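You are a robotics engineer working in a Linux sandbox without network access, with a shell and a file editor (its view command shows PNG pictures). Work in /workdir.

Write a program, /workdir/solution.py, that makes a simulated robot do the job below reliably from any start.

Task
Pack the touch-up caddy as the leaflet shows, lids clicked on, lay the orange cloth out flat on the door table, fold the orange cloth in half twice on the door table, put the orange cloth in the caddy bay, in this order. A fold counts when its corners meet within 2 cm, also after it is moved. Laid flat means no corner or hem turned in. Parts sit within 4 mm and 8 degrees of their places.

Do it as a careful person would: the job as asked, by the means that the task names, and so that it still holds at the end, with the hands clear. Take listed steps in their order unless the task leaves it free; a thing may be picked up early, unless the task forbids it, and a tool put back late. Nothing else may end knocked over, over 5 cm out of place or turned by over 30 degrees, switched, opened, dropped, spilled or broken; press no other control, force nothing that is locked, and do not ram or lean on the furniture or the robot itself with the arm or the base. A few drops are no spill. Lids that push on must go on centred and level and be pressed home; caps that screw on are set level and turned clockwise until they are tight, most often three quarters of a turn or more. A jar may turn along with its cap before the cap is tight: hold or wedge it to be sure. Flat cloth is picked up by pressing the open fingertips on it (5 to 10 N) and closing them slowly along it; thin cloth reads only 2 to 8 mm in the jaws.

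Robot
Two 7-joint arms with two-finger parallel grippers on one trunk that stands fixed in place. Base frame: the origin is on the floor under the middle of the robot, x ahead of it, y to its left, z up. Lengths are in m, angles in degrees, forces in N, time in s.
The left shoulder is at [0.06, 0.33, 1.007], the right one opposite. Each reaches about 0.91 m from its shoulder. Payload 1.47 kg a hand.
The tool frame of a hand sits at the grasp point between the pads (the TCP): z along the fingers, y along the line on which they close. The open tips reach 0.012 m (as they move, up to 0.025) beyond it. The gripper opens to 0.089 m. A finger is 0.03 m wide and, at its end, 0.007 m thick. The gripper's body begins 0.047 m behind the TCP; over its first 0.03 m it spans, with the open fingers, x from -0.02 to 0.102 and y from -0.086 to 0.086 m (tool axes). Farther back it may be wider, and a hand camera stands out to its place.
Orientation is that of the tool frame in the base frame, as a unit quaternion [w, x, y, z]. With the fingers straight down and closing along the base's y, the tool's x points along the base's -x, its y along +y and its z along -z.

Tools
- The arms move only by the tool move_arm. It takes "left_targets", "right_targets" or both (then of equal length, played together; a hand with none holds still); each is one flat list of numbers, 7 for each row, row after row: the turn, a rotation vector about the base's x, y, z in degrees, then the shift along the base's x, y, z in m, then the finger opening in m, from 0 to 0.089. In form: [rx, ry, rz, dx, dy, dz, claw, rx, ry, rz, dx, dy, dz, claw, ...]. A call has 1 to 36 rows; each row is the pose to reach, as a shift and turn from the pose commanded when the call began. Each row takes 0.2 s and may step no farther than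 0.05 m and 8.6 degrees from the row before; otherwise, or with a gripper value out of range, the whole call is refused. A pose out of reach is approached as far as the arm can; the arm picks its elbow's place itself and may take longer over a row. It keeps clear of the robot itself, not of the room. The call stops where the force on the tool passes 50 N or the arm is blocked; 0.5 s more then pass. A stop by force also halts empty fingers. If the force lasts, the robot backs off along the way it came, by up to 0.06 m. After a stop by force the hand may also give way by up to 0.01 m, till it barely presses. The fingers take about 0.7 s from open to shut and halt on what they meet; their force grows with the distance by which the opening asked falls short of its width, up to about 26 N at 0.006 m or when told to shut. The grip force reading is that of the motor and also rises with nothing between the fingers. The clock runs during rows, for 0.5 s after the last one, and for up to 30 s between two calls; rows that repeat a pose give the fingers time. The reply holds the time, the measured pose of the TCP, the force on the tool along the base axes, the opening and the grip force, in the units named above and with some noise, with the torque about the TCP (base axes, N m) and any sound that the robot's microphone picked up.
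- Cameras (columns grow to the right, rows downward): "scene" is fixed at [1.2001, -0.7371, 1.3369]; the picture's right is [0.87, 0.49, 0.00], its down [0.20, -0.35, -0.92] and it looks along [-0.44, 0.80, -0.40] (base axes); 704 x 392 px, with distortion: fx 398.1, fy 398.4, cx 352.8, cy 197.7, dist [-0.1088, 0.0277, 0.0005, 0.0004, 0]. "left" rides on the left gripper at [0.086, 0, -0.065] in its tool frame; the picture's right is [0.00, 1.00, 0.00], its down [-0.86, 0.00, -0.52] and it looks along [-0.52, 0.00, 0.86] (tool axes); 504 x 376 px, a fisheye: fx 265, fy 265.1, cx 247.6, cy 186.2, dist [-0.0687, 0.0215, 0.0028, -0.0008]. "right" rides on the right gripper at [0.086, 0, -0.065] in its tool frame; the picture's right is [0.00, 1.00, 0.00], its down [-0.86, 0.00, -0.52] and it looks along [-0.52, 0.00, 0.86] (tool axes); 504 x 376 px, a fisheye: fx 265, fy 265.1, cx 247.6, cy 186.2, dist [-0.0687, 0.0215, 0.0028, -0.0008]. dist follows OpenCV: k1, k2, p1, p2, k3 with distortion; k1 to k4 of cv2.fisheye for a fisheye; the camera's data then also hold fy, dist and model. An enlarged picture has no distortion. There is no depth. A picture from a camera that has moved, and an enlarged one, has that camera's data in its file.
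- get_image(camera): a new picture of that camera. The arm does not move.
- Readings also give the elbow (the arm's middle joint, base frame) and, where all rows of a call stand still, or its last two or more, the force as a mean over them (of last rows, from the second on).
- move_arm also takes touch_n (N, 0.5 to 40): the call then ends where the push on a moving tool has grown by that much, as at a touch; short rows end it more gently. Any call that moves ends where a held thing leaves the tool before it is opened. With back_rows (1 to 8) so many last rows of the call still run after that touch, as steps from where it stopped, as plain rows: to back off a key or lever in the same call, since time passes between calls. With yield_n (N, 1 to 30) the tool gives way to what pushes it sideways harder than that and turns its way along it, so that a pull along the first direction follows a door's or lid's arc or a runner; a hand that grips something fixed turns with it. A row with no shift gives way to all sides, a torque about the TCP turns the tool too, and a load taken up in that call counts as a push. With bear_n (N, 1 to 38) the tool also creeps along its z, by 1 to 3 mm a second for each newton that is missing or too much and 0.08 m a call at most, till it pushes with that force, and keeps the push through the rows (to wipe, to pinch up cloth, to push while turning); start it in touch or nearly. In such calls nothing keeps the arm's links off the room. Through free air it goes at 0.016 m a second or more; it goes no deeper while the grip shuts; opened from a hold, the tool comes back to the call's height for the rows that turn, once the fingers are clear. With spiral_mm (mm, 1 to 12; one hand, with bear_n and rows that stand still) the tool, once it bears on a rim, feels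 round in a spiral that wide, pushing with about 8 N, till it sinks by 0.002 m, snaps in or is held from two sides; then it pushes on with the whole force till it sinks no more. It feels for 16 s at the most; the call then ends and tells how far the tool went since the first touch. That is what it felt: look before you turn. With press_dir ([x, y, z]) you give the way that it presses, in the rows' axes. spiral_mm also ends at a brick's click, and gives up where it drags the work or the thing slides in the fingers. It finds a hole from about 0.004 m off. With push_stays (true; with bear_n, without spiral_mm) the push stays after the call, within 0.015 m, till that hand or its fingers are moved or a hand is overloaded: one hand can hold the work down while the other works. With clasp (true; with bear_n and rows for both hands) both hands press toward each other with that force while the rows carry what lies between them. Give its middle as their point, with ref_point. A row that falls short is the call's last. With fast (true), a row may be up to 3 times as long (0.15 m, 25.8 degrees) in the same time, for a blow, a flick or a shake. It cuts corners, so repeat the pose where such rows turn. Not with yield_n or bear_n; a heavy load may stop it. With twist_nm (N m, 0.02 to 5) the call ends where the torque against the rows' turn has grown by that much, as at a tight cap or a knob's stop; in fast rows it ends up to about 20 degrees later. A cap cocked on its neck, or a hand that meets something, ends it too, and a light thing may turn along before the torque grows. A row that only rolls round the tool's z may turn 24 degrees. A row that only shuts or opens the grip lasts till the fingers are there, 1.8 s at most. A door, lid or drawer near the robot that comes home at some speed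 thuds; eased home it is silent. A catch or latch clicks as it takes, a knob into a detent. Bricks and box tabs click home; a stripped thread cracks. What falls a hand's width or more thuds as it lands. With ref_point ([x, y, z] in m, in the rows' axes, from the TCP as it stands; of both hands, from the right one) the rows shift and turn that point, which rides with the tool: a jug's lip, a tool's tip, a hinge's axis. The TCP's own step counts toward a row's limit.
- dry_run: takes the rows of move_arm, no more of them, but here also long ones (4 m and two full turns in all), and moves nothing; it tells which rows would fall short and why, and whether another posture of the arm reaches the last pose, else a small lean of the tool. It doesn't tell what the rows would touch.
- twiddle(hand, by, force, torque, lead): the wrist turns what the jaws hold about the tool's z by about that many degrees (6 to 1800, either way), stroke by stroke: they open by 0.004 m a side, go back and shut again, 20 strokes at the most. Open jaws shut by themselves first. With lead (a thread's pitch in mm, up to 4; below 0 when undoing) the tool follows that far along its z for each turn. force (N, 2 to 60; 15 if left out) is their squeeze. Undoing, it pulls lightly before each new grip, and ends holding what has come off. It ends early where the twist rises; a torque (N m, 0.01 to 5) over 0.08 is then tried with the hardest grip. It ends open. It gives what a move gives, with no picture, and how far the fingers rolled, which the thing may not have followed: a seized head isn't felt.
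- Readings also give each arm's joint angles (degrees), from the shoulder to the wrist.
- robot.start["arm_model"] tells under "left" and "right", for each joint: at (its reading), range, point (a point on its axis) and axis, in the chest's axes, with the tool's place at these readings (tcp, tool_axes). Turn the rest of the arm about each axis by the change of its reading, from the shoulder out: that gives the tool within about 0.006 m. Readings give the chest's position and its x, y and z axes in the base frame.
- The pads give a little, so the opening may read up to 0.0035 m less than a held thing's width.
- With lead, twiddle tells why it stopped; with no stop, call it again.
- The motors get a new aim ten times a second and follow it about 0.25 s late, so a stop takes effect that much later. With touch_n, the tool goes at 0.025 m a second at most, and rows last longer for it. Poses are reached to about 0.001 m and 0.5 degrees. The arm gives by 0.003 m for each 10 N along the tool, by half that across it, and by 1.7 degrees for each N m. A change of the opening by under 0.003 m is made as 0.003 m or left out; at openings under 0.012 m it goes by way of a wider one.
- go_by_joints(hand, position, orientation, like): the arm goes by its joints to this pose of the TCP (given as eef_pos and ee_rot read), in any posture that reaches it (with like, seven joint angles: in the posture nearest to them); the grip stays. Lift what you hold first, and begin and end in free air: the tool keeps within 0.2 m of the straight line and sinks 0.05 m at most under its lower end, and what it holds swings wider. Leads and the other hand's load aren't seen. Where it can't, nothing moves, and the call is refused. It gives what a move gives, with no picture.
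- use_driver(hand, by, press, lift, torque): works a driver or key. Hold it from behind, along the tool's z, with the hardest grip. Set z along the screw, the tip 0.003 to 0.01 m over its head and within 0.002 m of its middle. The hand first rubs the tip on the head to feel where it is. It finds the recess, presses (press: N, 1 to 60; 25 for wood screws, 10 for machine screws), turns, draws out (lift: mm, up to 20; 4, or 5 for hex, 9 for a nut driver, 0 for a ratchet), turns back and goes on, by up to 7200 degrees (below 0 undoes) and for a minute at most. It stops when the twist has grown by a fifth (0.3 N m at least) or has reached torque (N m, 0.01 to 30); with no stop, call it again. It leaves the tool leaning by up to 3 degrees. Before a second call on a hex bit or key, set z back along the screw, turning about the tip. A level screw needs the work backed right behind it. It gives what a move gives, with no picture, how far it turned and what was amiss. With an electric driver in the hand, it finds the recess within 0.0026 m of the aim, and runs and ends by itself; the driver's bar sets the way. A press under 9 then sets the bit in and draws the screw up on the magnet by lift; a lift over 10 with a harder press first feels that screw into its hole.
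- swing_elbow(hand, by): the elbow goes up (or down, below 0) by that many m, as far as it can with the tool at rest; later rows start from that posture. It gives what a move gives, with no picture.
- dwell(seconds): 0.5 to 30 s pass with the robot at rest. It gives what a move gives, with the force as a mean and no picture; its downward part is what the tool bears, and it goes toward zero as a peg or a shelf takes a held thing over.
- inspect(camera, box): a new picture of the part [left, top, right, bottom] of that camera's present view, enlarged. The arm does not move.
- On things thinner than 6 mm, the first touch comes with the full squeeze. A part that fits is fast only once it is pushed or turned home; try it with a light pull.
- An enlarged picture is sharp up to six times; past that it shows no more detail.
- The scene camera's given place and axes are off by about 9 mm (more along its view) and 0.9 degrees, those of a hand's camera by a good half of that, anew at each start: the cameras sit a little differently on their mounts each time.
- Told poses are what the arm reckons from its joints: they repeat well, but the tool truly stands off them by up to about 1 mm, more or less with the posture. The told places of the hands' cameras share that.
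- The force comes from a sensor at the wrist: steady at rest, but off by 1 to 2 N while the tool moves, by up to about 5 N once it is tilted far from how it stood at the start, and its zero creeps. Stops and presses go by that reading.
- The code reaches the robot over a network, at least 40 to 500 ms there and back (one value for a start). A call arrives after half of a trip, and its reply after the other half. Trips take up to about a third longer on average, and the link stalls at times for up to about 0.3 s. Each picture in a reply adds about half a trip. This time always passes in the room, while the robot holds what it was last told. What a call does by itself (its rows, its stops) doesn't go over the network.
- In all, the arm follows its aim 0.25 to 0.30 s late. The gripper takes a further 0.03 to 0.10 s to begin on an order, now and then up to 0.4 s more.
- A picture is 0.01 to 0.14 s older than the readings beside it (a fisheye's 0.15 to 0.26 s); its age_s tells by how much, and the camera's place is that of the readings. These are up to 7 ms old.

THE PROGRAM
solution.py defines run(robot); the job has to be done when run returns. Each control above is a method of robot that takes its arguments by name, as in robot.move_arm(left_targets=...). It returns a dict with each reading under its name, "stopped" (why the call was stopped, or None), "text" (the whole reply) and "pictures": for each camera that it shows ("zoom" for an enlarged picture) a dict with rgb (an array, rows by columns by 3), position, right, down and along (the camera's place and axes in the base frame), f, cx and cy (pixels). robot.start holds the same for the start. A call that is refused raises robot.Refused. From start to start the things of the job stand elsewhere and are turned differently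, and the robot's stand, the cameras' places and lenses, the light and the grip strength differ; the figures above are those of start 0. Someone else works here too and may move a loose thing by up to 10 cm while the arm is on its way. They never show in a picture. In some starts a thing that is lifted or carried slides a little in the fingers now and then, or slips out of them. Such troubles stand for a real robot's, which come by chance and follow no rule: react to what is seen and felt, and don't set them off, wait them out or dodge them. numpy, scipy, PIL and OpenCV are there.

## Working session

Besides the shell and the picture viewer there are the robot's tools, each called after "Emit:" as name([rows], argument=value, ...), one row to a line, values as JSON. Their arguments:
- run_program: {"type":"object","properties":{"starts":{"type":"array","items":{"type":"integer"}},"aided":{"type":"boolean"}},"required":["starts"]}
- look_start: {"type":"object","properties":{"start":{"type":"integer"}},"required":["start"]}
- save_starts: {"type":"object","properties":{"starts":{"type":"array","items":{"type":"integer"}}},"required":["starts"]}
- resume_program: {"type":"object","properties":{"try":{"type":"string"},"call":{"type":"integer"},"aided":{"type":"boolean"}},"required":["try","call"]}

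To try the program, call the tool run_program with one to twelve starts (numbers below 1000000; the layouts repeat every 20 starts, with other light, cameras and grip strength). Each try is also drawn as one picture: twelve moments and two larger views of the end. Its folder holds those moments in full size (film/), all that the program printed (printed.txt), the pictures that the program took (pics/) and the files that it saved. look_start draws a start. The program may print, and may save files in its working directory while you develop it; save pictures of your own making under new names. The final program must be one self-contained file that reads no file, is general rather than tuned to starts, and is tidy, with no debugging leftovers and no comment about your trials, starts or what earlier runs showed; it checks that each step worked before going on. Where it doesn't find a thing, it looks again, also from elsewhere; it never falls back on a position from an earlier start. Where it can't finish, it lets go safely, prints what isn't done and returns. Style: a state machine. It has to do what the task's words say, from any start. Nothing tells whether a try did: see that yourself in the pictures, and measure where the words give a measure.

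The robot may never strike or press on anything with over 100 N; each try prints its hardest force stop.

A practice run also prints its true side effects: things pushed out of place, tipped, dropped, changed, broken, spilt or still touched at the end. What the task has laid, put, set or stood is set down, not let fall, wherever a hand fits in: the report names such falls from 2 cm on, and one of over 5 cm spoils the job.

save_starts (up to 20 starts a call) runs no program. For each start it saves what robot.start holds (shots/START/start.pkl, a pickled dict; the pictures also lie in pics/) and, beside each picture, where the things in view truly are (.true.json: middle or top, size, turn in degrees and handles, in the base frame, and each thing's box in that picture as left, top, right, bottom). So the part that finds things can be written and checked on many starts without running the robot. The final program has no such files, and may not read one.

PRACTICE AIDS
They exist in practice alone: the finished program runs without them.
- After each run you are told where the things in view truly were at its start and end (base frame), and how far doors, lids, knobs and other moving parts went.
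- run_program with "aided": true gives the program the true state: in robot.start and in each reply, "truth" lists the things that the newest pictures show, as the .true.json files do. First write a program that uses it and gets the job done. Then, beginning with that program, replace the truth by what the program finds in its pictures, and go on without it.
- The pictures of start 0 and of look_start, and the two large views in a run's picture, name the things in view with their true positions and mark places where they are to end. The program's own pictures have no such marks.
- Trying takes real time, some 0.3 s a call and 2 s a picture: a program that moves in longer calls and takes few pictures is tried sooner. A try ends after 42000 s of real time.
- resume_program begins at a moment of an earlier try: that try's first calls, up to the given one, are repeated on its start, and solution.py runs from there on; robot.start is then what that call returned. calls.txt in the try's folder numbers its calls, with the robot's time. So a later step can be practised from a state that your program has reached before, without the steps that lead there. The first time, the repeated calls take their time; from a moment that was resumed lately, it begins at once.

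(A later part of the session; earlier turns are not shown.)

```bash
cd /workdir; cat src/c_parts.py src/c_strays.py
```

```text
# ---------------------------------------------------------------- the parts

# The least and the greatest tints of each shade, against those of the bare wood.
SHADES = {'white': ((-0.22, -0.3, 0.15), (-0.14, -0.21, 0.9)), 'sage': ((-0.46, 0.0, -0.3), (-0.33, 0.08, 0.25)),
          'walnut': ((0.15, -0.03, -0.9), (0.28, 0.18, -0.35)), 'black': ((-0.22, -0.32, -1.8), (-0.11, -0.19, -0.35)),
          'blue': ((-0.8, -0.9, -1.0), (-0.2, -0.42, 0.2))}
PAINTS = 'white', 'sage', 'walnut'


@dataclass(frozen=True)
class Kind:
    name: str
    length: float
    width: float
    height: float
    grip: float      # height of the fingertips over the part's foot
    mouth: float     # z of the foot as it enters its seat
    entered: float   # z of the foot when it is surely in
    home: float      # z of the foot when it is home

    @property
    def round(self):
        return self.length == self.width

    def rims(self):
        return circle(0, self.width / 2, 36) if self.round else rectangle(np.zeros(2), [self.width / 2, self.length / 2])

    def depth(self, xy):
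        """How far points of the part's own frame lie inside its outline."""
        if self.round:
            return self.width / 2 - np.linalg.norm(xy, axis=-1)
        return (np.array([self.width, self.length]) / 2 - abs(xy)).min(-1)


STICK = Kind('stick', 0.048, 0.014, 0.014, 0.0045, RACK_TOP, 0.902, 0.898)
JAR = Kind('jar', 0.035, 0.035, 0.043, 0.0215, RACK_TOP, 0.896, BAY_FLOOR)
LID = Kind('lid', 0.037, 0.037, 0.012, 0.002, 0.928, 0.925, 0.920)
MARKER = Kind('marker', 0.015, 0.015, 0.072, 0.053, RACK_TOP, 0.896, BAY_FLOOR)
JAR_NECK = circle(0, 0.0163, 36)


@dataclass(eq=False)
class Part:
    kind: Kind
    colour: str
    pose: np.ndarray
    foot: float

    @property
    def top(self):
        return self.foot + self.kind.height

    def cloud(self):
        rim = self.kind.rims()[:, :2]
        if not self.kind.round:
            rim = np.vstack([rim, np.array([(a, b) for a in (-0.5, 0.5) for b in (-0.5, 0.5)]) * [self.kind.width, self.kind.length]])
        return np.vstack([at(placed(self.pose, rim), z) for z in np.linspace(self.top, self.foot, 2 + int(self.kind.height / 0.006))])


def ground(rack, xy, in_seats=False):
    """Height of what a loose part stands on; on request, of the floors of the rack's holes and slots as well."""
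    x, y = np.moveaxis(own(rack, xy), -1, 0)
    holes = in_seats and (np.hypot(x, wrap(y, PITCH)) < 0.019) | (np.hypot(x, y - MARKER_Y) < 0.009)
    slots = in_seats and (abs(x - SLOT_X) < 0.009) & (abs(wrap(y, PITCH)) < 0.026)
    return np.select([(abs(y) > 0.116) | (abs(x + 0.085) > 0.145), (x < -0.025) | holes, slots], [TABLE, BAY_FLOOR, STICK.home], RACK_TOP)[()]


def wood_tint(view, rack):
    spots = np.array([[(x, y) for x in np.linspace(-0.22, 0.05, 40)] for y in np.linspace(-0.14, 0.14, 40)])
    colours = view.colours(at(placed(rack, spots), BAY_FLOOR)).reshape(-1, 3)
    return np.median(tints(colours[colours[:, 0] > 30]), 0)


def likeness(rgb, wood, colour):
    """From 0 to 1: how well pixels match a shade."""
    tint = tints(rgb) - wood
    miss = (((tint - np.clip(tint, *SHADES[colour])) / (0.07, 0.1, 0.25)) ** 2).sum(-1)
    if colour == 'walnut':   # is redder than wood in the shade
        miss += (np.minimum(tint[..., 0] - 0.6 * tint[..., 1] - 0.11, 0) / 0.05) ** 2
    return 1 / (1 + miss ** 2).astype(np.float32)


def spot_part(view, wood, kind, colour, centre, half, z, known=()):
    """Pose of the best match for the top of such a part, at height z within the patch and not on a known part, or None."""
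    plan = Map(view, centre, np.add(half, 0.032), z, 0.002)
    like = likeness(plan.rgb, wood, colour)
    if kind is JAR:
        white = likeness(plan.rgb, wood, 'white')
        like = (like >= np.max([likeness(plan.rgb, wood, paint) for paint in PAINTS], 0)).astype(np.float32)
    free = (abs(plan.grid - centre[:2]) < half).all(-1)
    pixels = view.pixels(at(plan.grid, z))
    for part in known:
        free &= part.kind.depth(own(part.pose, view.points(pixels, part.top))) < -0.003
    offsets = -plan.cell * np.moveaxis(np.indices((33, 33)) - 16, 0, -1)

    def mean(image, area):
        return cv2.filter2D(image, -1, area.astype(np.float32) / area.sum())

    best = 0.52, None
    for yaw in [0] if kind.round else range(-90, 90, 6):
        depth = kind.depth(turned(offsets, -yaw))
        around = abs(depth + 0.004) < 0.002
        if kind is JAR:
            score = np.minimum(mean(like, depth > 0.01), mean(white, abs(depth - 0.0027) < 0.001)) - 0.7 * mean(white, around)
        else:
            score = mean(like, depth > 0.001) - mean(like, around)
        score = np.where(free, score, 0)
        if score.max() > best[0]:
            best = score.max(), np.array([*plan.grid.reshape(-1, 2)[score.argmax()], yaw])
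    spot_part.score = best[0]  #dbg
    return best[1]


def measure_part(view, mount, part):
    """Exact pose of a part from a view straight above it."""
    return fit_rims([view.picture], mount, JAR_NECK if part.kind is JAR else part.kind.rims(), part.pose, part.top, (0.003, 0.0015))[0]


def read_strips(view, wood, rack):
    """The paint that the colour strip of each column asks for."""
    spots = np.array([[(STRIP_X, y + d) for d in np.linspace(-0.015, 0.015, 9)] for y in COLUMNS])
    colours = view.colours(at(placed(rack, spots), RACK_TOP))
    return max(permutations(PAINTS), key=lambda paints: sum(likeness(c, wood, paint).mean() for c, paint in zip(colours, paints)))


# ---------------------------------------------------------------- how to take a part

@dataclass
class Transfer:
    part: Part
    turn: float       # of the tool against the part
    tilt: float
    shift: float      # of the fingers along the tool's x
    span: float       # of the part between the fingers
    take_yaw: float = 0.0   # of the tool
    leave_yaw: float = 0.0
    room: float = -1.0
    merit: float = -np.inf

    @property
    def opening(self):
        return self.span + (0.014 if self.part.kind.round else 0.007)

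    def hand(self, xy, foot, yaw):
        R = tool(yaw, self.tilt)
        tips = at(xy[:2] + self.shift * along(yaw), foot + self.part.kind.grip + HALF_FINGER * R[2, 0])
        return tips - tip_length(self.span) * R[:, 2], R


def caddy_cloud(rack):
    walls = [BAY_MIDDLE + (BAY_HALF + grown) * np.array(side) for grown in (0, 0.006)
             for s in np.linspace(-1, 1, 60) for side in ((s, -1), (s, 1), (-1, s), (1, s))]
    walls += [(x, y) for x in np.arange(-0.025, 0.061, 0.003) for y in (-0.116, 0.116)]
    walls += [(0.06, y) for y in np.arange(-0.116, 0.116, 0.003)]
    return np.vstack([at(placed(rack, walls), z) for z in (RACK_TOP, RACK_TOP - 0.008)])


def near(cloud, xy, radius):
    return np.vstack([cloud[np.linalg.norm(cloud[:, :2] - xy[:2], axis=1) < radius], np.zeros(3)])


class Relief:
    """The heights of the table and of what stands on it, each widened by a margin."""

    CELL, HALF = 0.002, 0.5

    def __init__(self, rack, cloud):
        self.corner = rack[:2] - self.HALF
        count = int(2 * self.HALF / self.CELL)
        heights = ground(rack, self.corner + self.CELL * np.moveaxis(np.indices((count, count)), 0, -1))
        np.maximum.at(heights, self.cells(cloud), cloud[:, 2])
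        self.heights = cv2.dilate(heights, cv2.getStructuringElement(cv2.MORPH_ELLIPSE, (7, 7)))

    def cells(self, points):
        return tuple(np.moveaxis(np.clip((points[..., :2] - self.corner) / self.CELL + 0.5, 0, 2 * self.HALF / self.CELL - 1).astype(int), -1, 0))

    def lift(self, points):
        """How far a body has to rise for its points to be above everything."""
        return (self.heights[self.cells(points)] - points[..., 2]).max(-1)


def hand_points(opening):
    """Points of the fingers, the gripper's body and the wrist in the tool's frame."""
    fingers = [(x, side * (opening / 2 + thick * (0.0075 + 0.5 * behind)), tip_length(opening) - behind)
               for x, side, thick, behind in product((-0.014, 0, 0.014), (-1, 1), (0, 1), np.linspace(0, 0.055, 6))]
    across = np.linspace(-0.086, 0.086, 10)
    return np.array([*fingers, *product(np.linspace(-0.025, 0.105, 8), across, [-0.047]), *product([-0.05], across, np.linspace(-0.075, -0.25, 10))])


def plan_carry(relief, points, start, end, gate):
    """Poses that take a body with these points of the tool's frame from one pose to another, low and around the tall things.

    The way may bend near its start, and at the gate."""
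    turn = Rot.from_matrix(end[1] @ start[1].T).as_rotvec()
    asides = [[]] + [[start[0][:2] + far * along(angle)] for far, angle in product((0.03, 0.06), range(0, 360, 30))]
    routes = []
    for aside, gates in product(asides, ([], [gate])):
        corners = np.array([start[0][:2], *aside, *gates, end[0][:2]])
        run = np.r_[0, np.cumsum(length(np.diff(corners, axis=0)) + 1e-6)]
        shares = np.linspace(0, 1, 2 + int(max(run[-1] / 0.015, length(turn) / 0.13)))
        places = at(np.stack([np.interp(shares * run[-1], run, axis) for axis in corners.T], 1), 0.0)
        turns = Rot.from_rotvec(shares[:, None] * turn).as_matrix() @ start[1]
        body = places[:, None] + points @ turns.transpose(0, 2, 1)
        places[:, 2] = maximum_filter1d(relief.lift(body), 3) + 0.008
        cost = ((places[:, 2] + body[..., 2].min(1) - TABLE + 0.02) ** 2).sum() * (0.85 if gates else 1)
        routes.append((cost, list(zip(places, turns))))
    return min(routes, key=lambda route: route[0])[1]


def plan_transfer(arm, part, goal, cloud):
    """The grasp that has room around the fingers and lets the arm reach both the part and its goal (x, y, yaw)."""
    kind, cloud = part.kind, near(cloud, part.pose, 0.16)
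    best = Transfer(part, 0, 0, 0, 0)

    def yaws(way, pose, foot):
        options = np.arange(-75.0, 106, 15) if kind.round else [wrap(pose[2] + way.turn, 180) + k for k in (0, 180)]
        return [yaw for yaw in options if -75 <= yaw <= 115 and arm.reaches(*way.hand(pose, foot, yaw))]

    for turn, span in [(0, kind.length)] if kind.round else [(0, kind.length), (90, kind.width)]:
        for tilt, shift in product(range(0, 40, 3), [0.0] if kind.round else np.arange(-0.012, 0.0181, 0.003)):
            way = Transfer(part, turn, tilt, shift, span)
            cost = 0.06 * abs(shift - (0 if kind.round else 0.0003 * tilt)) + 3e-5 * tilt
            enough = 0.006 if kind.round else 0.002
            leave_yaws = yaws(way, goal, kind.mouth) if enough - cost > best.merit else []
            for yaw in yaws(way, part.pose, part.foot) if leave_yaws else []:
                room = clearance(*way.hand(part.pose, part.foot, yaw), way.opening, cloud)
                merit = min(room, enough) - cost - 5e-6 * abs(yaw - 10)
                if merit > best.merit:
                    best = Transfer(part, turn, tilt, shift, span, yaw, min(leave_yaws, key=lambda y: abs(y - 10)), room, merit)
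    return best


def plan_nudge(arm, part, goal, cloud):
    """How to slide a hemmed-in part under the shut fingertips to where it can be taken: (hand pose, shift), or None."""
    cloud = near(cloud, part.pose, 0.19)
    presses = []
    for yaw, offset in product(range(-45, 91, 15), product((-0.005, 0, 0.005), repeat=2)):
        lean = arm.least_tilt(part.pose[:2] + 0.02 * along(yaw), part.top, yaw)
        if lean < 36:
            spot = part.pose[:2] + offset + min(0.0015 * lean, HALF_FINGER - 0.002) * along(yaw)
            pose = tip_pose(spot, part.top, yaw, lean, 0)
            presses.append((min(clearance(*pose, 0, cloud), 0.002) - 0.1 * np.linalg.norm(offset) - 3e-5 * lean, pose))
    pose = max(presses, key=lambda press: press[0])[1] if presses else None
    low = cloud[cloud[:, 2] > part.foot + 0.001]
    for distance in (0.015, 0.03) if presses else ():
        choices = []
        for shift in distance * along(np.arange(0, 360, 30)):
            depths = [part.kind.depth(own(part.pose, low[:, :2] - s * shift)).max(initial=-1) for s in (0, 0.5, 1)]
            if max(depths[1:]) < min(depths[0], -0.004) + 0.001 and arm.reaches(pose[0] + at(shift, 0), pose[1]):
                way = plan_transfer(arm, Part(part.kind, part.colour, part.pose + at(shift, 0), part.foot), goal, cloud)
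                choices.append((way.merit - 0.1 * depths[2], way.room, shift))
        if choices and max(choices, key=lambda choice: choice[0])[1] > 0.002:
            return pose, at(max(choices, key=lambda choice: choice[0])[2], 0)
    return None


# ---------------------------------------------------------------- parts in any pose

# Outlines as rows of (radius, height, shade from there on), round the axis that points to the part's top or along a stick.
PROFILES = {STICK: [(0, 0, 0), (0.008, 0, 0), (0.008, 0.048, 0), (0, 0.048, 0)],
            JAR: [(0, 0, 0), (0.0175, 0, 0), (0.0175, 0.036, 0), (0.0155, 0.036, 'white'), (0.0155, 0.043, 'white'), (0.0125, 0.043, 0), (0, 0.043, 0)],
            LID: [(0, 0, 0), (0.0185, 0, 0), (0.0185, 0.012, 0), (0, 0.012, 0)],
            MARKER: [(0, 0, 'blue'), (0.007, 0, 'blue'), (0.007, 0.048, 0), (0.0075, 0.048, 0), (0.0075, 0.072, 0), (0, 0.072, 0)]}


def surface(kind, count):
    """Evenly strewn points of a part's surface about its middle, their normals, their shades (0: its own colour) and the area of each."""
    corners = np.array([row[:2] for row in PROFILES[kind]]) - (0, PROFILES[kind][-1][1] / 2)
    fine = np.linspace(0, len(corners) - 1, 600, endpoint=False)
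    radius, height = (np.interp(fine, range(len(corners)), axis) for axis in corners.T)
    steps = np.diff(corners, axis=0)[fine.astype(int)]
    area = np.cumsum(2 * np.pi * radius * length(steps) * fine[1])
    picks = np.searchsorted(area, (np.arange(count) + 0.5) / count * area[-1])
    outward, slope = along(137.5 * np.arange(count)), unit(steps[picks])
    shades = np.array([PROFILES[kind][int(i)][2] for i in fine[picks]], object)
    return at(radius[picks, None] * outward, height[picks]), at(slope[:, 1:] * outward, -slope[:, 0]), shades, area[-1] / count


def frames(axes):
    """Matrices whose rows are two directions across each axis, and the axis."""
    across = unit(np.cross(axes, (0.3, 0.5, -0.8)))
    return np.stack([across, np.cross(axes, across), axes], -2)


@dataclass(eq=False)
class Stray:
    """A part that may lie or lean in any way."""

    kind: Kind
    colour: str
    middle: np.ndarray
    axis: np.ndarray
    score: float

    def cloud(self):
        return self.middle + surface(self.kind, 400)[0] @ frames(self.axis)

    def as_part(self):
        return Part(self.kind, self.colour, at(self.middle, 0 if self.kind.round else wrap(heading(self.axis) - 90, 180)), self.middle[2] - self.kind.height / 2)


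class Sighting:
    """Several views of a patch, with how much each pixel speaks for each shade."""

    def __init__(self, views, wood, rack, known):
        self.views, self.rack, self.maps = views, rack, []
        self.chance = np.random.default_rng(0)
        for view in views:
            rgb = view.picture['rgb'].astype(np.float32)
            right, down = np.moveaxis((np.dstack(np.indices(rgb.shape[:2])[::-1]) - view.middle) / view.picture['f'], -1, 0)
            fingers = (down > 0.22) & (abs(right) > 0.2)
            self.maps.append({shade: np.pad(cv2.GaussianBlur(likeness(rgb, wood, shade) - 0.5, (0, 0), 1.5) * ~fingers, 1)[1:, 1:] for shade in SHADES})
        for y in COLUMNS:
            self.strike(at(placed(rack, rectangle([STRIP_X, y], [0.006, 0.027]) * (1, 1, 0, 0)), RACK_TOP))
        for part in known:
            self.strike(part.cloud())

    def strike(self, cloud):
        """Makes the pixels of a known thing speak for nothing else."""
        for view, maps in zip(self.views, self.maps):
            hull = cv2.convexHull(view.pixels(cloud).round().astype(np.int32))
            for image in maps.values():
                cv2.fillPoly(image, [hull], -0.1)

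    @staticmethod
    def values(image, pixels):
        return image[np.clip(pixels[..., 1] + 0.5, -1, image.shape[0] - 1).astype(int), np.clip(pixels[..., 0] + 0.5, -1, image.shape[1] - 1).astype(int)]

    def scores(self, kind, colour, poses, count):
        """For poses (middle, axis), the area in square millimetres by which the pictures speak for such a part. Upright faces mirror the wood and count for little."""
        points, normals, shades, area = surface(kind, count)
        turns = frames(unit(poses[:, 3:]))
        points, normals = poses[:, None, :3] + points @ turns, normals @ turns
        sunk = ground(self.rack, points) - points[..., 2] > 0.002
        weights = np.clip(0.3 + 2 * normals[..., 2], 0.1, 1) * np.where(sunk, 0.3, 1)
        total = -1.0 * (ground(self.rack, points, True) - points[..., 2] > 0.002).sum(1)
        for view, maps in zip(self.views, self.maps):
            facing, pixels = weights * np.maximum((normals * unit(view.position - points)).sum(-1), 0), view.pixels(points)
            for shade in set(shades):
                total += (facing[:, shades == shade] * self.values(maps[shade or colour], pixels[:, shades == shade])).sum(1) * 2 / len(self.views)
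        return total * area * 1e6

    def settled(self, kind, poses):
        """The poses made upright, or level for a stick, and put on the ground."""
        axes = np.tile(UP, (len(poses), 1)) if kind.round else unit(poses[:, 3:] * (1, 1, 0))
        return np.hstack([at(poses, ground(self.rack, poses) + kind.height / 2), axes])

    def refine(self, kind, colour, pose, shake, count, settled=False):
        """The best pose near this one, by ever smaller random steps."""
        for step in shake * 0.72 ** np.arange(int(np.log(shake / 0.0003) / 0.33)):
            poses = pose + self.chance.normal(size=(70, 6)) * step * np.repeat([1, 2 / max(kind.length, kind.height)], 3)
            poses = self.settled(kind, poses) if settled else np.hstack([poses[:, :3], unit(poses[:, 3:])])
            scores = self.scores(kind, colour, poses, count)
            pose = poses[scores.argsort()[-5:]].mean(0)
        return Stray(kind, colour, pose[:3], unit(pose[3:]), self.scores(kind, colour, pose[None], 1000)[0])

    def candidates(self, kind, colour, centre, half):
        """Spots that show the part's shades in all the views."""
        grid = np.array(list(product(*(np.arange(c - half, c + half, 0.005) for c in centre[:2]), np.arange(TABLE + 0.01, 0.96, 0.01))))
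        shades = {row[2] or colour for row in PROFILES[kind]}
        votes = sum(self.values(cv2.GaussianBlur(np.max([maps[shade] for shade in shades], 0), (0, 0), kind.width / 4 * view.picture['f'] / (view.position[2] - TABLE)), view.pixels(grid))
                    for view, maps in zip(self.views, self.maps))
        while votes.max() > -0.1 * len(self.views):
            best = grid[votes.argmax()]
            votes[length(grid[:, :2] - best[:2]) < 0.022] = -np.inf
            yield best

    def find(self, kind, colour, centre, half, count=200):
        """The best pose of such a part in the patch, and the best one in which it stands as it should; None if nothing looks like it."""
        spots = list(islice(self.candidates(kind, colour, centre, half), 8))
        if not spots:
            return None
        axes = unit(self.chance.normal(size=(300 * len(spots), 3)) * (1, 1, 0.5))
        middles = np.repeat(spots, 300, 0) - kind.width / 3 * UP + self.chance.normal(size=axes.shape) * (0.003, 0.003, 0.005)
        poses = np.hstack([middles + axes * self.chance.normal(size=(len(axes), 1)) * PROFILES[kind][-1][1] / 6, axes])
        poses = np.vstack([poses, self.settled(kind, poses[::3])])
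        scores = self.scores(kind, colour, poses, 80)
        proper = self.refine(kind, colour, poses[len(axes) + scores[len(axes):].argmax()], 0.003, count, True)
        free = max((self.refine(kind, colour, poses[i], 0.005, count) for i in scores.argsort()[-3:]), key=lambda stray: stray.score)
        flipped = self.refine(kind, colour, np.r_[free.middle, -free.axis], 0.002, count)
        return max(free, flipped, key=lambda stray: stray.score), proper
```

```bash
cd /workdir; cat src/f_pack.py src/h_job.py
```

```text
# ---------------------------------------------------------------- the job, as states that each return the next one

@dataclass(eq=False)
class Seat:
    kind: Kind
    colour: str
    spot: np.ndarray   # in the rack's frame
    tries: int = 0
    filled: bool = False


class Packing:
    """The states that find the caddy and pack it."""

    PECKS = np.vstack([np.zeros((1, 2)), 0.0011 * along(np.arange(0, 360, 60)), 0.002 * along(np.arange(15, 360, 36))])

    def __init__(self, job):
        self.job, self.rig, self.eye, self.arm = job, job.rig, job.eye, job.rig.left
        self.seat = self.way = self.held = self.load = None
        self.seats, self.loose = [], []
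        self.vain_looks = 0

    def goal(self, seat):
        return np.array([*placed(self.job.rack, seat.spot), self.job.rack[2]])

    def seated(self):
        return [Part(s.kind, s.colour, self.goal(s), s.kind.home) for s in self.seats if s.filled]

    def obstacles(self, but=None):
        return np.vstack([caddy_cloud(self.job.rack)] + [part.cloud() for part in self.seated() + self.loose if part is not but])

    def look_down(self, xy, half, z, yaw=10.0):
        """A close view from straight above a spot."""
        self.rig.go(self.arm, (at(self.arm.p, max(self.arm.p[2], 1.0)), None), (*self.eye.pose(at(xy, 1.11), yaw, 28), 0.07), still=1)
        return self.eye.look(xy, half, z)

    def refit_rack(self, view, reaches):
        rack, _, agreeing = fit_rims([view.picture], self.eye.mount, RACK_RIMS, self.job.rack, RACK_TOP, reaches)
        dbg('   rack', (rack - self.job.rack) * [1e3, 1e3, 1], round(agreeing, 2))  #dbg
        if agreeing > 0.4:
            self.job.rack = rack
        return agreeing > 0.4

    def find_caddy(self):
        for y in (0.6, 0.35, 0.75, 0.1):
            self.rig.go(self.arm, self.eye.pose([0.55, y, 1.33], 0, 28), still=1)
            view = self.eye.look((0.62, y), (0.2, 0.3))
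            self.job.rack = spot_rack(view, (0.62, y), (0.22, 0.35))
            if self.job.rack is not None and self.calibrate(view):
                return self.survey_parts
        raise Trouble('the caddy was not found')

    def calibrate(self, far_view):
        """Finds the camera's mount and the rack's pose from views at several turns, and lists the seats."""
        pictures = [far_view.picture]
        for y, yaw in ((0.06, 0), (0.0, 75), (0.0, -40), (-0.06, 0)):
            self.rig.go(self.arm, self.eye.pose(at(placed(self.job.rack, (0.02, y)), 1.11), self.job.rack[2] + yaw, 25), still=2)
            pictures.append(self.eye.look(placed(self.job.rack, (0.018, 0)), (0.05, 0.12), RACK_TOP).picture)
        rack, mount, agreeing = fit_rims(pictures, np.zeros(6), RACK_RIMS, self.job.rack, RACK_TOP, (0.008, 0.005, 0.003, 0.0015, 0.001), True)
        dbg('rack', rack, mount, agreeing)  #dbg
        if agreeing < 0.7:
            return False
        self.job.rack, self.eye.mount = rack, mount
        view = View(far_view.picture, mount)
        self.job.wood = wood_tint(view, rack)
        columns = list(zip(read_strips(view, self.job.wood, rack), COLUMNS))
        self.seats = ([Seat(STICK, paint, np.array([SLOT_X, y])) for paint, y in columns] + [Seat(JAR, paint, np.array([0, y])) for paint, y in columns]
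                      + [Seat(LID, 'black', np.array([0, y])) for y in COLUMNS] + [Seat(MARKER, 'walnut', np.array([0, MARKER_Y]))])
        return True

    def survey_parts(self):
        """Lists the loose parts in and around the caddy; each look that misses a part is made from another side."""
        side = (0.0, 0.12, -0.12)[self.vain_looks % 3]
        middle = placed(self.job.rack, (-0.09, side))
        self.rig.go(self.arm, (at(self.arm.p, max(self.arm.p[2], 1.02)), None), (*self.eye.pose(at(middle - (0.02, 0), 1.29), 0, 25), WIDE), still=1)
        self.rig.raise_elbow(self.arm)
        view = self.eye.look(middle, 0.2)
        rough = spot_rack(view, middle, 0.25) if not self.refit_rack(view, (0.003, 0.0015)) else None
        if rough is not None:
            self.job.rack = rough
            self.refit_rack(view, (0.004, 0.002))
        marks = [Part(STICK, '', at(placed(self.job.rack, (STRIP_X, y)), self.job.rack[2]), RACK_TOP - STICK.height) for y in COLUMNS]
        marks += [Part(MARKER, '', at(placed(self.job.rack, (0, MARKER_Y)), 0), RACK_TOP - MARKER.height)] + self.seated()
        self.loose = []
        for seat in sorted((s for s in self.seats if not s.filled), key=lambda s: -s.kind.width):
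            z = BAY_FLOOR + seat.kind.height
            pose = spot_part(view, self.job.wood, seat.kind, seat.colour, middle, 0.2, z, marks + self.loose)
            if pose is not None:
                foot = ground(self.job.rack, pose)
                pose[:2] = view.points(view.pixels(at(pose, z)), foot + seat.kind.height)
                self.loose.append(Part(seat.kind, seat.colour, pose, foot))
        dbg('loose', [(p.kind.name, p.colour, np.round(p.pose, 3).tolist()) for p in self.loose])  #dbg
        self.seat = None
        return self.check_rack

    def check_rack(self):
        """Measures the rack from close by, and sees whether the part just let go sits in its seat."""
        seat = self.seat
        view = self.look_down(self.goal(seat) if seat else placed(self.job.rack, (0.02, 0)), (0.07, 0.19), RACK_TOP)
        steady = self.refit_rack(view, (0.002, 0.001))
        if seat:
            top = seat.kind.home + seat.kind.height
            view = self.eye.look(self.goal(seat), 0.045, top)
            pose = spot_part(view, self.job.wood, seat.kind, seat.colour, self.goal(seat), 0.006, top)
            if pose is not None:
                pose = measure_part(view, self.eye.mount, Part(seat.kind, seat.colour, pose, seat.kind.home))
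                dbg('   seated', (own(self.job.rack, pose) - seat.spot) * 1e3, wrap(pose[2] - self.job.rack[2], 180))  #dbg
                straight = seat.kind.round or abs(wrap(pose[2] - self.job.rack[2], 180)) < 4
                seat.filled = straight and length(own(self.job.rack, pose) - seat.spot) < 0.004
            if not (seat.filled and steady):
                return self.survey_parts
        return self.choose_part

    def choose_part(self):
        """Of the leaflet's present step, takes the part that is easiest to get at."""
        waiting = [s for s in self.seats if not s.filled]
        if not waiting:
            return self.job.standing.note_place
        step = [s for s in waiting if s.kind is waiting[0].kind and s.tries < 6]
        if not step:
            raise Trouble(f'the {waiting[0].colour} {waiting[0].kind.name} could not be packed')
        choices = [(plan_transfer(self.arm, part, self.goal(seat), self.obstacles(part)), seat)
                   for seat in step for part in self.loose if part.kind is seat.kind and part.colour == seat.colour]
        if not choices:
            self.vain_looks += 1
            step[0].tries += 2
            return self.survey_parts
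        self.way, self.seat = max(choices, key=lambda choice: choice[0].merit - 0.02 * length(choice[0].part.pose[:2] - self.goal(choice[1])[:2]))
        self.seat.tries += 1
        return self.take_part

    def take_part(self):
        rig, arm, part = self.rig, self.arm, self.way.part
        dbg('==', part.kind.name, part.colour, rig.reply['time_s'])  #dbg
        view = self.look_down(part.pose, 0.05, part.top, self.way.take_yaw)
        pose = spot_part(view, self.job.wood, part.kind, part.colour, part.pose, 0.008, part.top)
        if pose is None:
            dbg('   GONE')  #dbg
            return self.survey_parts
        part.pose = pose
        part.pose = measure_part(view, self.eye.mount, part)
        self.way = way = plan_transfer(arm, part, self.goal(self.seat), self.obstacles(part))
        dbg('   at', part.pose, 'room %.4f' % way.room, way.turn, way.tilt, round(way.shift, 3), way.take_yaw, true_near(self.eye.truth, part.pose))  #dbg
        if way.room < 0.001:
            return self.nudge_part
        p, R = way.hand(part.pose, part.foot, way.take_yaw)
        over = p + (part.kind.height - part.kind.grip + 0.008) * UP
        rig.go(arm, (at(p, max(over[2], 0.995)), R, way.opening), (over, R))
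        blocked = rig.go(arm, (p, R), step=0.005, touch_n=4) or arm.p[2] > p[2] + 0.002
        if not blocked:
            rig.go(arm, (None, None, way.span - 0.008))
        dbg('   held', blocked, arm.width, (arm.p - p) * 1e3, arm.force)  #dbg
        if blocked or abs(arm.width - way.span) > 0.002:
            rig.go(arm, (None, None, way.opening), (arm.p + 0.03 * UP, None))
            return self.survey_parts
        self.held = (at(part.pose, part.foot) - arm.p) @ arm.R * (1, 0, 1), arm.R
        self.load = np.vstack([(part.cloud() - arm.p) @ arm.R, hand_points(way.span)])
        return self.seat_part

    def holding(self, xy, z, yaw):
        """Hand pose that has the held part's foot there."""
        foot, taken = self.held
        R = Rot.from_euler('z', yaw - 90 - heading(taken[:, 1]), degrees=True).as_matrix() @ taken
        return at(xy, z) - R @ foot, R

    def foot(self):
        return self.arm.p + self.arm.R @ self.held[0]

    def carry(self, xy, z, yaw):
        """Takes the held part to just over a spot, no higher than the things on the way ask for. False if it was lost."""
        arm, rack = self.arm, self.job.rack
        end = self.holding(xy, z + 0.008, yaw)
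        gate = end[0][:2] + placed(rack, (-0.065, own(rack, xy)[1])) - xy[:2]
        route = plan_carry(Relief(rack, self.obstacles(self.way.part)), self.load, (arm.p, arm.R), end, gate)
        route = dbg_carry(self, route)  #dbg
        stopped = self.rig.go(arm, *route, step=0.025)
        if stopped: dbg('   CARRY', stopped, self.arm.width)  #dbg
        return not stopped and abs(arm.width - self.way.span) < 0.002

    def seat_part(self):
        """Lowers the part into its seat; where it lands on the rim, it is lifted and tried a little aside."""
        rig, arm, kind, goal = self.rig, self.arm, self.seat.kind, self.goal(self.seat)
        if not self.carry(goal, kind.mouth, self.way.leave_yaw):
            return self.put_back
        bottom = kind.mouth - 0.004 if kind is STICK else kind.home
        rig.go(arm, self.holding(goal, kind.mouth + 0.002, self.way.leave_yaw), step=0.005, touch_n=3)
        for count, peck in enumerate(self.PECKS):
            aim = goal[:2] + turned(peck, goal[2])
            aside = at(aim - self.foot()[:2], 0)
            if count:
                rig.go(arm, (arm.p + 0.003 * UP, None))
            rig.go(arm, (arm.p + aside, None), (arm.p + aside + (bottom - self.foot()[2]) * UP, None), step=0.004, touch_n=3)
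            dbg('   peck', peck * 1e3, (self.foot() - at(goal, kind.mouth)) * 1e3, arm.width, str(heard(rig))[:40])  #dbg
            if abs(arm.width - self.way.span) > 0.002:
                break
            if self.foot()[2] < kind.entered:
                self.loose.remove(self.way.part)
                return self.press_lid if kind is LID else self.let_go
        return self.put_back

    def press_lid(self):
        """Lets go of the lid and presses on its middle with the fingertips, harder and harder, until it snaps home."""
        rig, arm, yaw = self.rig, self.arm, self.way.leave_yaw
        goal, top = self.goal(self.seat)[:2], LID.home + LID.height
        tilt = arm.least_tilt(goal + HALF_FINGER * along(yaw), top - 0.02, yaw)
        p, R = tip_pose(goal + min(0.004 * tilt, HALF_FINGER) * along(yaw), top, yaw, tilt, 0.008)
        rig.go(arm, (None, None, self.way.opening), (None, None), (arm.p + 0.02 * UP, None))
        for force in (16, 27, 38, 38):
            rig.go(arm, (p + 0.014 * UP, R, 0.008), (p + 0.007 * UP, R), still=1)
            rig.go(arm, (None, None), still=4, bear_n=force, press_dir=[0, 0, -1])
            dbg('   thumb', force, (arm.p - p) * 1e3, arm.force, heard(rig))  #dbg
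            home = 'snap' in rig.reply['text'] or 'click' in rig.reply['text']
            rig.go(arm, (arm.p + 0.045 * UP, None), step=0.015)
            dbg('   lifted', (arm.p - p) * 1e3, arm.force)  #dbg
            if home:
                break
        return self.check_rack

    def let_go(self):
        self.rig.go(self.arm, (None, None, self.way.opening), (None, None), (self.arm.p + 0.03 * UP, None))
        return self.check_rack

    def put_back(self):
        """Sets a part that would not go in down where it came from, so that it can be taken afresh."""
        rig, arm, part = self.rig, self.arm, self.way.part
        dbg('   PUT BACK', arm.width)  #dbg
        if arm.width > self.way.span - 0.005 and self.carry(part.pose, part.foot, self.way.take_yaw):
            rig.go(arm, (arm.p + (part.foot - 0.003 - self.foot()[2]) * UP, None), step=0.004, touch_n=3)
        rig.go(arm, (None, None, self.way.opening), (None, None), (arm.p + 0.03 * UP, None))
        return self.survey_parts

    def nudge_part(self):
        """Slides a part that the fingers cannot get around into the open."""
        rig, arm, part = self.rig, self.arm, self.way.part
        nudge = plan_nudge(arm, part, self.goal(self.seat), self.obstacles(part))
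        if nudge:
            (p, R), shift = nudge
            rig.go(arm, (at(p, 0.995), R, 0), (p + 0.012 * UP, R))
            rig.go(arm, (p - 0.003 * UP, R), step=0.004, touch_n=2)
            dbg('   nudge', shift, (arm.p - p) * 1e3, arm.force)  #dbg
            rig.go(arm, (arm.p + shift, None), step=0.005, bear_n=2.5, press_dir=[0, 0, -1])
            dbg('   nudged', (arm.p - p) * 1e3, arm.force)  #dbg
            rig.go(arm, (arm.p + 0.03 * UP, None))
        return self.survey_parts


class Job:
    """What the states share, and the first and last states."""

    LEFT_POSTURE, RIGHT_POSTURE = [-30, 0, 0, 80, 15, 60, -35], [10, -30, 0, 100, 0, 70, 10]

    def __init__(self, robot):
        self.rig = Rig(robot)
        self.eye = Eye(self.rig)
        self.rack = self.wood = None   # pose of the caddy's rack; tints of its bare wood
        self.packing, self.standing, self.folding = Packing(self), Standing(self), Folding(self)

    def get_ready(self):
        """Turns both hands so that their cameras are on the far side."""
        rig, (left, right) = self.rig, self.rig.arms
        rig.move({left: [(at(left.p, 1.25), None)] * 2, right: [([0.3, right.p[1], 1.22], None), ([0.3, -0.2, 1.25], None)]})
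        rig.swing(right, [0.33, -0.25, 1.2], tool(0, 30), self.RIGHT_POSTURE)
        rig.swing(left, *self.eye.pose([0.55, 0.6, 1.33], 0, 28), self.LEFT_POSTURE)
        return self.packing.find_caddy

    def give_up(self):
        """Lowers whatever the hands hold until it touches, lets go, and puts the stand back."""
        for arm in self.rig.arms:
            if arm.claw < arm.width and arm.width > HOLDING:
                self.rig.go(arm, (at(arm.p, TABLE + 0.03), None), step=0.02, touch_n=4)
                self.rig.go(arm, (None, None, min(arm.width + 0.02, WIDE)), still=2)
            self.rig.go(arm, (arm.p - 0.08 * arm.R[:, 2], None))
        return self.standing.bring_back if self.standing.goal is not None else self.withdraw

    def withdraw(self):
        left = self.rig.left
        self.rig.go(left, (at(left.p, max(left.p[2], 1.2)), None))

    def undone(self):
        standing, folding = self.standing, self.folding
        steps = [(f'packing the {seat.colour} {seat.kind.name}', seat.filled) for seat in self.packing.seats] or [('packing the caddy', False)]
        steps += [('laying the cloth flat', folding.flat), ('folding the cloth twice', folding.folds == 2), ('putting the cloth in the bay', folding.stowed),
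                  ('putting the leaflet back', standing.home is None or length(standing.pose[:2] - standing.home[:2]) < 0.04)]
        return [step for step, done in steps if not done]


def run(robot):
    job = Job(robot)
    state, after_trouble = job.get_ready, [job.give_up, job.withdraw]
    state = dbg_begin(job, state)  #dbg
    while state:
        try:
            dbg_state(job, state)  #dbg
            state = state()
        except (Trouble, robot.Refused) as trouble:
            print('Trouble:', trouble)
            state = after_trouble.pop(0) if after_trouble else None
    undone = job.undone()
    print('Not done: ' + '; '.join(undone) if undone else 'All done.')
```

```bash
cd /workdir; cat src/d_stand.py src/e_cloth.py src/z_dbg.py
```

```text
# ---------------------------------------------------------------- the leaflet's stand

# In the stand's own frame x runs away from the robot; the board leans toward the robot, over the base plate.
STAND_HALF = np.array([0.0965, 0.21])
BOARD = np.array([(0.0965, -0.21, TABLE + 0.003), (0.0965, 0.21, TABLE + 0.003), (-0.048, 0.21, TABLE + 0.265), (-0.048, -0.21, TABLE + 0.265)])
PLATE = np.array([(0.0, 0.21, TABLE), (-0.0965, 0.21, TABLE), (-0.0965, -0.21, TABLE), (0.0, -0.21, TABLE)])
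GUSSET = np.array([-0.058, -0.126])


def spot_stand(view, wood, corners, centre, half):
    """Pose of the stand, by the white edges that run through these of its corners, or None."""
    tint = tints(cv2.GaussianBlur(view.picture['rgb'].astype(np.float32), (0, 0), 0.7)) - wood
    white = np.clip(-(tint[..., 0] + tint[..., 1]) / 0.3, 0, 1) * (tint[..., 2] > -0.7) * (tint[..., 0] > -0.4)
    white = np.pad(white, 1)
    edges = list(zip(corners, corners[1:]))
    spots = np.vstack([a + np.linspace(0.08, 0.92, 10)[:, None] * (b - a) for a, b in edges])
    inward = np.repeat([unit(corners.mean(0) - (a + b) / 2) for a, b in edges], 10, 0)
    pose, yaws, score = np.array([*centre, 0.0]), np.arange(-24, 25, 4.0), 0.0
    for cell, reach in ((0.01, 0.012), (0.002, 0.004)):
        places = pose[:2] + np.array(list(product(*(np.arange(-h, h, cell) for h in half))))
        scores = []
        for yaw in yaws:
            inside, outside = [np.clip(view.pixels(at(places[:, None] + turned(rim[:, :2], yaw), rim[:, 2])) + 1.5, 0, np.array(white.shape[::-1]) - 1).astype(int)
                               for rim in (spots + reach * inward, spots - reach * inward)]
            scores.append((white[inside[..., 1], inside[..., 0]] - white[outside[..., 1], outside[..., 0]]).mean(1))
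        turn, place = np.unravel_index(np.argmax(scores), np.shape(scores))
        pose, score = np.array([*places[place], yaws[turn]]), max(score, np.max(scores))
        half, yaws = (0.02, 0.02), pose[2] + np.arange(-4, 4.1, 0.5)
    spot_stand.score = score  #dbg
    return pose if score > 0.45 else None


def stand_cloud(pose):
    """Points of the stand's board, base plate and gussets."""
    rise, side = np.mgrid[0:1:28j, -1:1:31j].reshape(2, -1, 1)
    board = BOARD[0] + rise * (BOARD[3] - BOARD[0]) + (side + 1) * (0, STAND_HALF[1], 0)
    plate = at(np.hstack([2 * rise - 1, side]) * STAND_HALF, TABLE + 0.004)
    gussets = np.hstack([-0.085 + 0.065 * rise, np.sign(side + 0.01) * GUSSET[1], TABLE + 0.21 * rise])
    points = np.vstack([board, plate, gussets])
    return at(placed(pose, points), points[:, 2])


def gusset_hold(pose, back=0.0):
    """Pose of the right hand at the gusset on its side, or that far back from it."""
    R = tool(pose[2], 60)
    return at(placed(pose, GUSSET), TABLE + 0.06) - back * R[:, 2], R


# ---------------------------------------------------------------- the cloth as it is seen

SIDE = 0.31


@dataclass
class Tip:
    index: int          # on the rim
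    xy: np.ndarray
    inward: np.ndarray
    angle: float
    doubt: float        # that it is a corner of the cloth, in degrees


def cloth_mask(plan, wood):
    """The largest orange patch. Beyond the table's edge it has to differ from the reddish floor as well."""
    tint, x = tints(cv2.GaussianBlur(plan.rgb, (0, 0), 0.8)) - wood, plan.grid[..., 0]
    orange = plan.seen & (tint[..., 0] > 0.18) & (tint[..., 2] > -1.2) & ((x > TABLE_NEAR + 0.008) | (tint[..., 1] > 0.24)) & (x < TABLE_FAR - 0.03)
    orange = cv2.morphologyEx(orange.astype(np.uint8), cv2.MORPH_CLOSE, np.ones((3, 3), np.uint8))
    contours = sorted(cv2.findContours(orange, cv2.RETR_EXTERNAL, cv2.CHAIN_APPROX_NONE)[0], key=cv2.contourArea)
    return cv2.drawContours(np.zeros_like(orange), contours[-1:], -1, 1, -1)


def fit_line(points):
    """Direction and a point of the line through the points."""
    return cv2.fitLine(points * 1e3, cv2.DIST_HUBER, 0, 0.01, 0.01).reshape(2, 2) / [[1.0], [1e3]]


def table_edge(view, y):
    """The x of the table's near edge."""
    plan = Map(view, (TABLE_NEAR, y), (0.02, 0.18))
    change = length(gaussian_filter1d(tints(plan.rgb) * (3, 3, 1), 1.5, axis=0, order=1))
    return plan.grid[np.median(change[:, abs(plan.grid[0, :, 1] - y) > 0.09], 1).argmax(), 0, 0]


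def far_end(points, expected, angle):
    """How far the middle of a strip's end lies from where it is expected, given points that cover the strip."""
    ahead, aside = own(np.r_[expected, angle], points).T
    middle = abs(aside) < 0.06
    if middle.sum() < 500:
        return np.zeros(2)
    end = np.percentile(ahead[middle], 97) + 0.002
    sides = np.percentile(aside[ahead > end - 0.03], (1, 99))
    return turned((end, sides.mean() if abs(np.ptp(sides) - SIDE / 2) < 0.015 else 0), angle)


class Outline:
    """The cloth's silhouette: its rim, anticlockwise in steps of a millimetre, the tips that stand out of it and the four sides that fit it."""

    def __init__(self, plan, mask):
        self.plan = plan  #dbg
        self.share = mask.sum() * plan.cell ** 2 / SIDE ** 2
        self.middle = plan.grid[mask > 0].mean(0)
        contour = max(cv2.findContours(mask, cv2.RETR_EXTERNAL, cv2.CHAIN_APPROX_NONE)[0], key=len)
        rim = gaussian_filter1d(plan.xy(contour[:, 0]), 1.0, axis=0, mode='wrap')
        rim = rim if cross(rim, np.roll(rim, -1, 0)).sum() > 0 else rim[::-1]
        rim = np.vstack([rim, rim[:1]])
        run = np.r_[0, np.cumsum(length(np.diff(rim, axis=0)))]
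        self.rim = np.stack([np.interp(np.arange(0, run[-1], 0.001), run, axis) for axis in rim.T], 1)
        self.tips = self.find_tips()
        self.corners = self.fit_corners()
        self.sides = length(self.corners - np.roll(self.corners, 1, 0))
        self.gaps = np.array([self.gap(corner) for corner in self.corners])

    def find_tips(self):
        def bend(span):
            back, ahead = (unit(np.roll(self.rim, k, 0) - self.rim) for k in (span, -span))
            return np.degrees(np.arctan2(cross(ahead, back), (ahead * back).sum(1))) % 360, unit(ahead + back)

        (close, _), (wide, inward), (widest, _) = bend(8), bend(25), bend(45)
        angles, tips = (wide + close) / 2, []
        while angles.min() < 145 or not tips:
            i = angles.argmin()
            tips.append(Tip(i, self.rim[i], inward[i], angles[i], (abs(close[i] - 100) + abs(wide[i] - 92) + abs(widest[i] - 90)) / 3))
            angles[np.arange(i - 20, i + 21) % len(angles)] = 180
        return tips

    def fit_corners(self):
        box = cv2.boxPoints(cv2.minAreaRect(self.rim.astype(np.float32))).astype(float)
        box = box if cross(box[1] - box[0], box[2] - box[1]) > 0 else box[::-1]
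        lines = []
        for a, b in zip(box, np.roll(box, -1, 0)):
            run, depth = (self.rim - a) @ (b - a) / length(b - a) ** 2, cross(unit(b - a), self.rim - a)
            side = self.rim[(abs(run - 0.5) < 0.36) & (depth < 0.3 * length(box - np.roll(box, 1, 0)).min())]
            lines.append(fit_line(side if len(side) > 30 else np.array([a, b])))
        crossings = [p + u * cross(q - p, v) / cross(u, v) if abs(cross(u, v)) > 0.7 else corner for corner, (u, p), (v, q) in zip(box, np.roll(lines, 1, 0), lines)]
        return np.array(crossings, float)

    def gap(self, corner):
        """How far the rim falls short of a corner, or of the point where the two hems next to it would meet."""
        nearest = length(self.rim - corner).argmin()
        (u, p), (v, q) = (fit_line(self.rim.take(nearest + side * np.arange(18, 60), 0, mode='wrap')) for side in (-1, 1))
        blunt = -self.depth(p + u * cross(q - p, v) / cross(u, v)) if abs(cross(u, v)) > 0.85 else 0.015
        return max(-self.depth(corner), blunt, 0)

    def depth(self, xy):
        """How far a spot lies inside the rim."""
        return cv2.pointPolygonTest((self.rim * 1e3).astype(np.float32), tuple(xy * 1e3), True) / 1e3

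    def nearest(self, spots):
        return self.rim[length(np.asarray(spots)[:, None] - self.rim).argmin(1)]

    def midline(self, toward):
        """The middle of the side that faces a direction, and that of the opposite side."""
        middles = self.nearest((self.corners + np.roll(self.corners, -1, 0)) / 2)
        first = (middles @ along(toward)).argmax()
        return middles[first], middles[first - 2]

    def outward(self, i):
        """The direction in which the side from corner i - 1 to corner i faces."""
        return turned(unit(self.corners[i] - self.corners[i - 1]), -90)

    def ends(self):
        """The two points of the rim that lie farthest apart."""
        rim = self.rim[::3]
        apart = length(rim[:, None] - rim)
        return rim[list(np.unravel_index(apart.argmax(), apart.shape))]

    def hems(self):
        """(doubt, a, b) for all stretches of the rim that could be a whole hem from corner a to corner b."""
        for a, b in permutations(self.tips, 2):
            stretch = np.roll(self.rim, -a.index, 0)[:(b.index - a.index) % len(self.rim) + 1]
            span, way = length(b.xy - a.xy), unit(b.xy - a.xy)
            if 0.22 < span < SIDE + 0.02 and len(stretch) < 360:
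                sharper, blunter = sorted((a.angle, b.angle))
                bow = abs(cross(way, stretch - a.xy)).max()
                yield abs(span - 0.3) / 0.025 + bow / 0.015 + max(sharper - 100, 0) / 5 + max(blunter - 105, 0) / 20 + 0.8 * abs(way[0]), a.xy, b.xy


# ---------------------------------------------------------------- how to pinch the cloth

PINCH, SCOOP = 0.042, 0.06                 # openings from which the fingers pinch, and take an overhang
BITE = 0.026                               # how much of an overhang the fingers take
OFF_TABLE = TABLE_NEAR - 0.025             # x at which the cloth hangs in front of the table
HOLDING = 0.0007                           # least opening with cloth between the shut fingers


@dataclass
class Pinch:
    arm: Arm
    xy: np.ndarray
    floor: float
    yaw: float
    tilt: float
    opening: float
    inward: np.ndarray   # the finger on this side keeps its place while the other one closes on it; zero: both move

    @property
    def held(self):
        """Where the fingers meet."""
        closing = along(self.yaw + 90)
        return self.xy + self.opening / 2 * closing * np.sign(closing @ self.inward)

    def pose(self, height, claw):
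        xy = self.held + (self.xy - self.held) * claw / self.opening
        return (*tip_pose(xy, self.floor + height, self.yaw, self.tilt, claw), claw)


def plan_pinch(arm, xy, floor, yaws, opening, inward, cloud):
    """The pinch at the first of the yaws that the arm reaches fairly upright and clear of the points, or None."""
    choices = []
    for rank, yaw in enumerate(yaws):
        pinch = Pinch(arm, xy, floor, yaw, 0.0, opening, np.asarray(inward))
        pinch.tilt = max(arm.least_tilt(spot, floor, yaw) for spot in (xy, pinch.held))
        if pinch.tilt <= 32 and clearance(*pinch.pose(0, opening), near(cloud, xy, 0.2)) > 0.003:
            choices.append((rank + max(pinch.tilt - 16, 0) / 4, pinch))
    return min(choices, key=lambda choice: choice[0])[1] if choices and xy[0] > TABLE_NEAR + 0.02 else None


def around(yaw, most):
    """Angles that stray ever farther from a yaw, to both sides."""
    return yaw + np.array(sorted(range(-most, most + 1, 15), key=abs))


import builtins, pickle
from itertools import combinations
np.set_printoptions(precision=3, suppress=True, linewidth=220)
DBG = dict(n=0, stop=None, state='')
def dbg(*a):
    with open('log.txt', 'a') as f: builtins.print(*a, file=f)
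def tru(things):
    d = {}
    for t in things or []: d.setdefault(t['name'], t)
    return d
def true_near(things, xy):
    c = [t for t in things or [] if 'centre' in t and 'yaw' in t]
    t = min(c, key=lambda t: np.linalg.norm(np.array(t['centre'][:2]) - xy[:2]), default=None)
    return t and (t['centre'], t['yaw'], t.get('tilt'))
def heard(rig): return [l.replace('the force on the tool changed by as much as was asked; ', 'TOUCH').replace("the commanded pose now lies on the row's line, as far along as the tool got", '').replace('stopped in ', '') for l in rig.reply['text'].split('\n') if not l.startswith(('left_', 'right_', 'time', 'chest', 'left joints', 'right joints', 'hardest', 'stops so'))][:3]
def dbg_move(rig, part, options):
    miss = {a.side: ((a.p - t[-1][0]) * 1e3).round() for a, t in part.items()}
    with open('joints.txt', 'a') as f: builtins.print(rig.reply['time_s'], DBG['state'], *[(a.side[0], a.p, np.round(a.joints).astype(int).tolist()) for a in part], heard(rig) or '', file=f)
    if 'touch_n' not in options and 'bear_n' not in options and (rig.reply['stopped'] or max(length(m) for m in miss.values()) > 5): dbg('  !move', rig.reply['time_s'], miss, str(heard(rig))[:400])
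def dbg_save(im, tag):
    im = np.ascontiguousarray(im); cv2.putText(im, '%s %s' % (DBG.get('k', ''), tag), (5, im.shape[0] - 8), 0, 0.7, (255, 255, 255)); cv2.imwrite('see%02d.png' % DBG['n'], im); DBG['n'] += 1
def dbg_cloth(s):
    o = s.outline; c = tru(s.eye.truth).get('orange cloth'); C = np.array(c['own_corners']) if c else np.zeros((4, 3))
    dbg('SEE', DBG['n'], DBG['state'], s.last, 't', s.rig.reply['time_s'], 'share %.3f' % o.share, 'sides', (o.sides * 1e3).round(), 'gaps', (o.gaps * 1e3).round(), c and c['lies_open'], 'd', (np.array([length(a - b) for a, b in combinations(C, 2)]) * 1e3).round(), 'z', (C[:, 2] * 1e3 - 880).round())
    im = np.clip(o.plan.rgb, 0, 255).astype(np.uint8)[..., ::-1].copy()
    for t in o.tips: cv2.putText(im, '%d' % t.angle, tuple(o.plan.cells(t.xy).astype(int).tolist()), 0, 0.4, (255, 255, 255))
    for k, q in enumerate(C): cv2.circle(im, tuple(o.plan.cells(q).astype(int).tolist()), 2, (255, 0, 0), -1); cv2.putText(im, 'abcd'[k], tuple((o.plan.cells(q + 0.012 * at(unit(o.middle - q[:2]), 0)) + (-4, 4)).astype(int).tolist()), 0, 0.45, (255, 60, 0))
    with open('outlines.pkl', 'ab') as f: pickle.dump(dict(n=DBG['n'], rgb=o.plan.rgb.astype(np.uint8), origin=o.plan.origin, wood=s.job.wood, C=C, last=s.last), f)
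    big = np.full((430, 500, 3), 60, np.uint8); h, w = min(im.shape[0], 430), min(im.shape[1], 500); big[(430 - h) // 2:(430 - h) // 2 + h, (500 - w) // 2:(500 - w) // 2 + w] = im[:h, :w]
    dbg_save(big, '%s %s' % (DBG['state'][:11], s.last or ''))
def dbg_shot(s, tag, xy, half=0.19, z=0.98):
    cam = DBG['scene']; d = (at(xy, z) - cam['position']) @ np.stack([cam['right'], cam['down'], cam['along']], 1); u = np.array([cam['cx'], cam['cy']]) + cam['f'] * d[:2] / d[2]; h = cam['f'] * half / d[2]
    try: r = s.rig.robot.inspect(camera='scene', box=[int(v) for v in (*np.clip(u - (h, 0.86 * h), 0, (660, 350)), *np.clip(u + (h, 0.86 * h), 40, (704, 392)))])
    except Exception as e: return dbg('no shot', e)
    c = tru(r.get('truth')).get('orange cloth'); dbg('SHOT', DBG['n'], tag, s.left.width, s.right.width, c and c['own_corners']); dbg_save(cv2.resize(r['pictures']['zoom']['rgb'][..., ::-1], (500, 430)), tag)
def dbg_stand(s, pose):
    t = tru(s.eye.truth).get('leaflet'); dbg('stand', pose, round(spot_stand.score, 2), t and (t['centre'], t['yaw']))
def dbg_state(job, state):
    DBG['state'] = state.__name__
    if state.__self__ is not job.packing: dbg('>', state.__name__, job.rig.reply['time_s'])
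    dbg_hook(job, state)
def dbg_begin(job, state):
    robot = job.rig.robot; pics = robot.start.setdefault('pictures', {})
    for cam in ('left', 'scene'):
        if cam not in pics: pics.update(robot.get_image(camera=cam)['pictures'])
    DBG['scene'] = pics['scene']
    return dbg_first(job, state)
def dbg_hook(job, state): pass
def dbg_first(job, state): return state
def dbg_carry(s, route): return route
def dbg_near(s, tag):
    ims = []
    for arm in s.rig.arms:
        r = s.rig.robot.inspect(camera=arm.side, box=[98, 80, 398, 304]); ims.append(cv2.resize(r['pictures']['zoom']['rgb'][..., ::-1], (288, 215)))
        if arm is s.left: c = tru(r.get('truth')).get('orange cloth')
    dbg('NEAR', DBG['n'], tag, c and c['own_corners']); dbg_save(np.pad(np.vstack(ims), ((0, 0), (106, 106), (0, 0))), tag)
```

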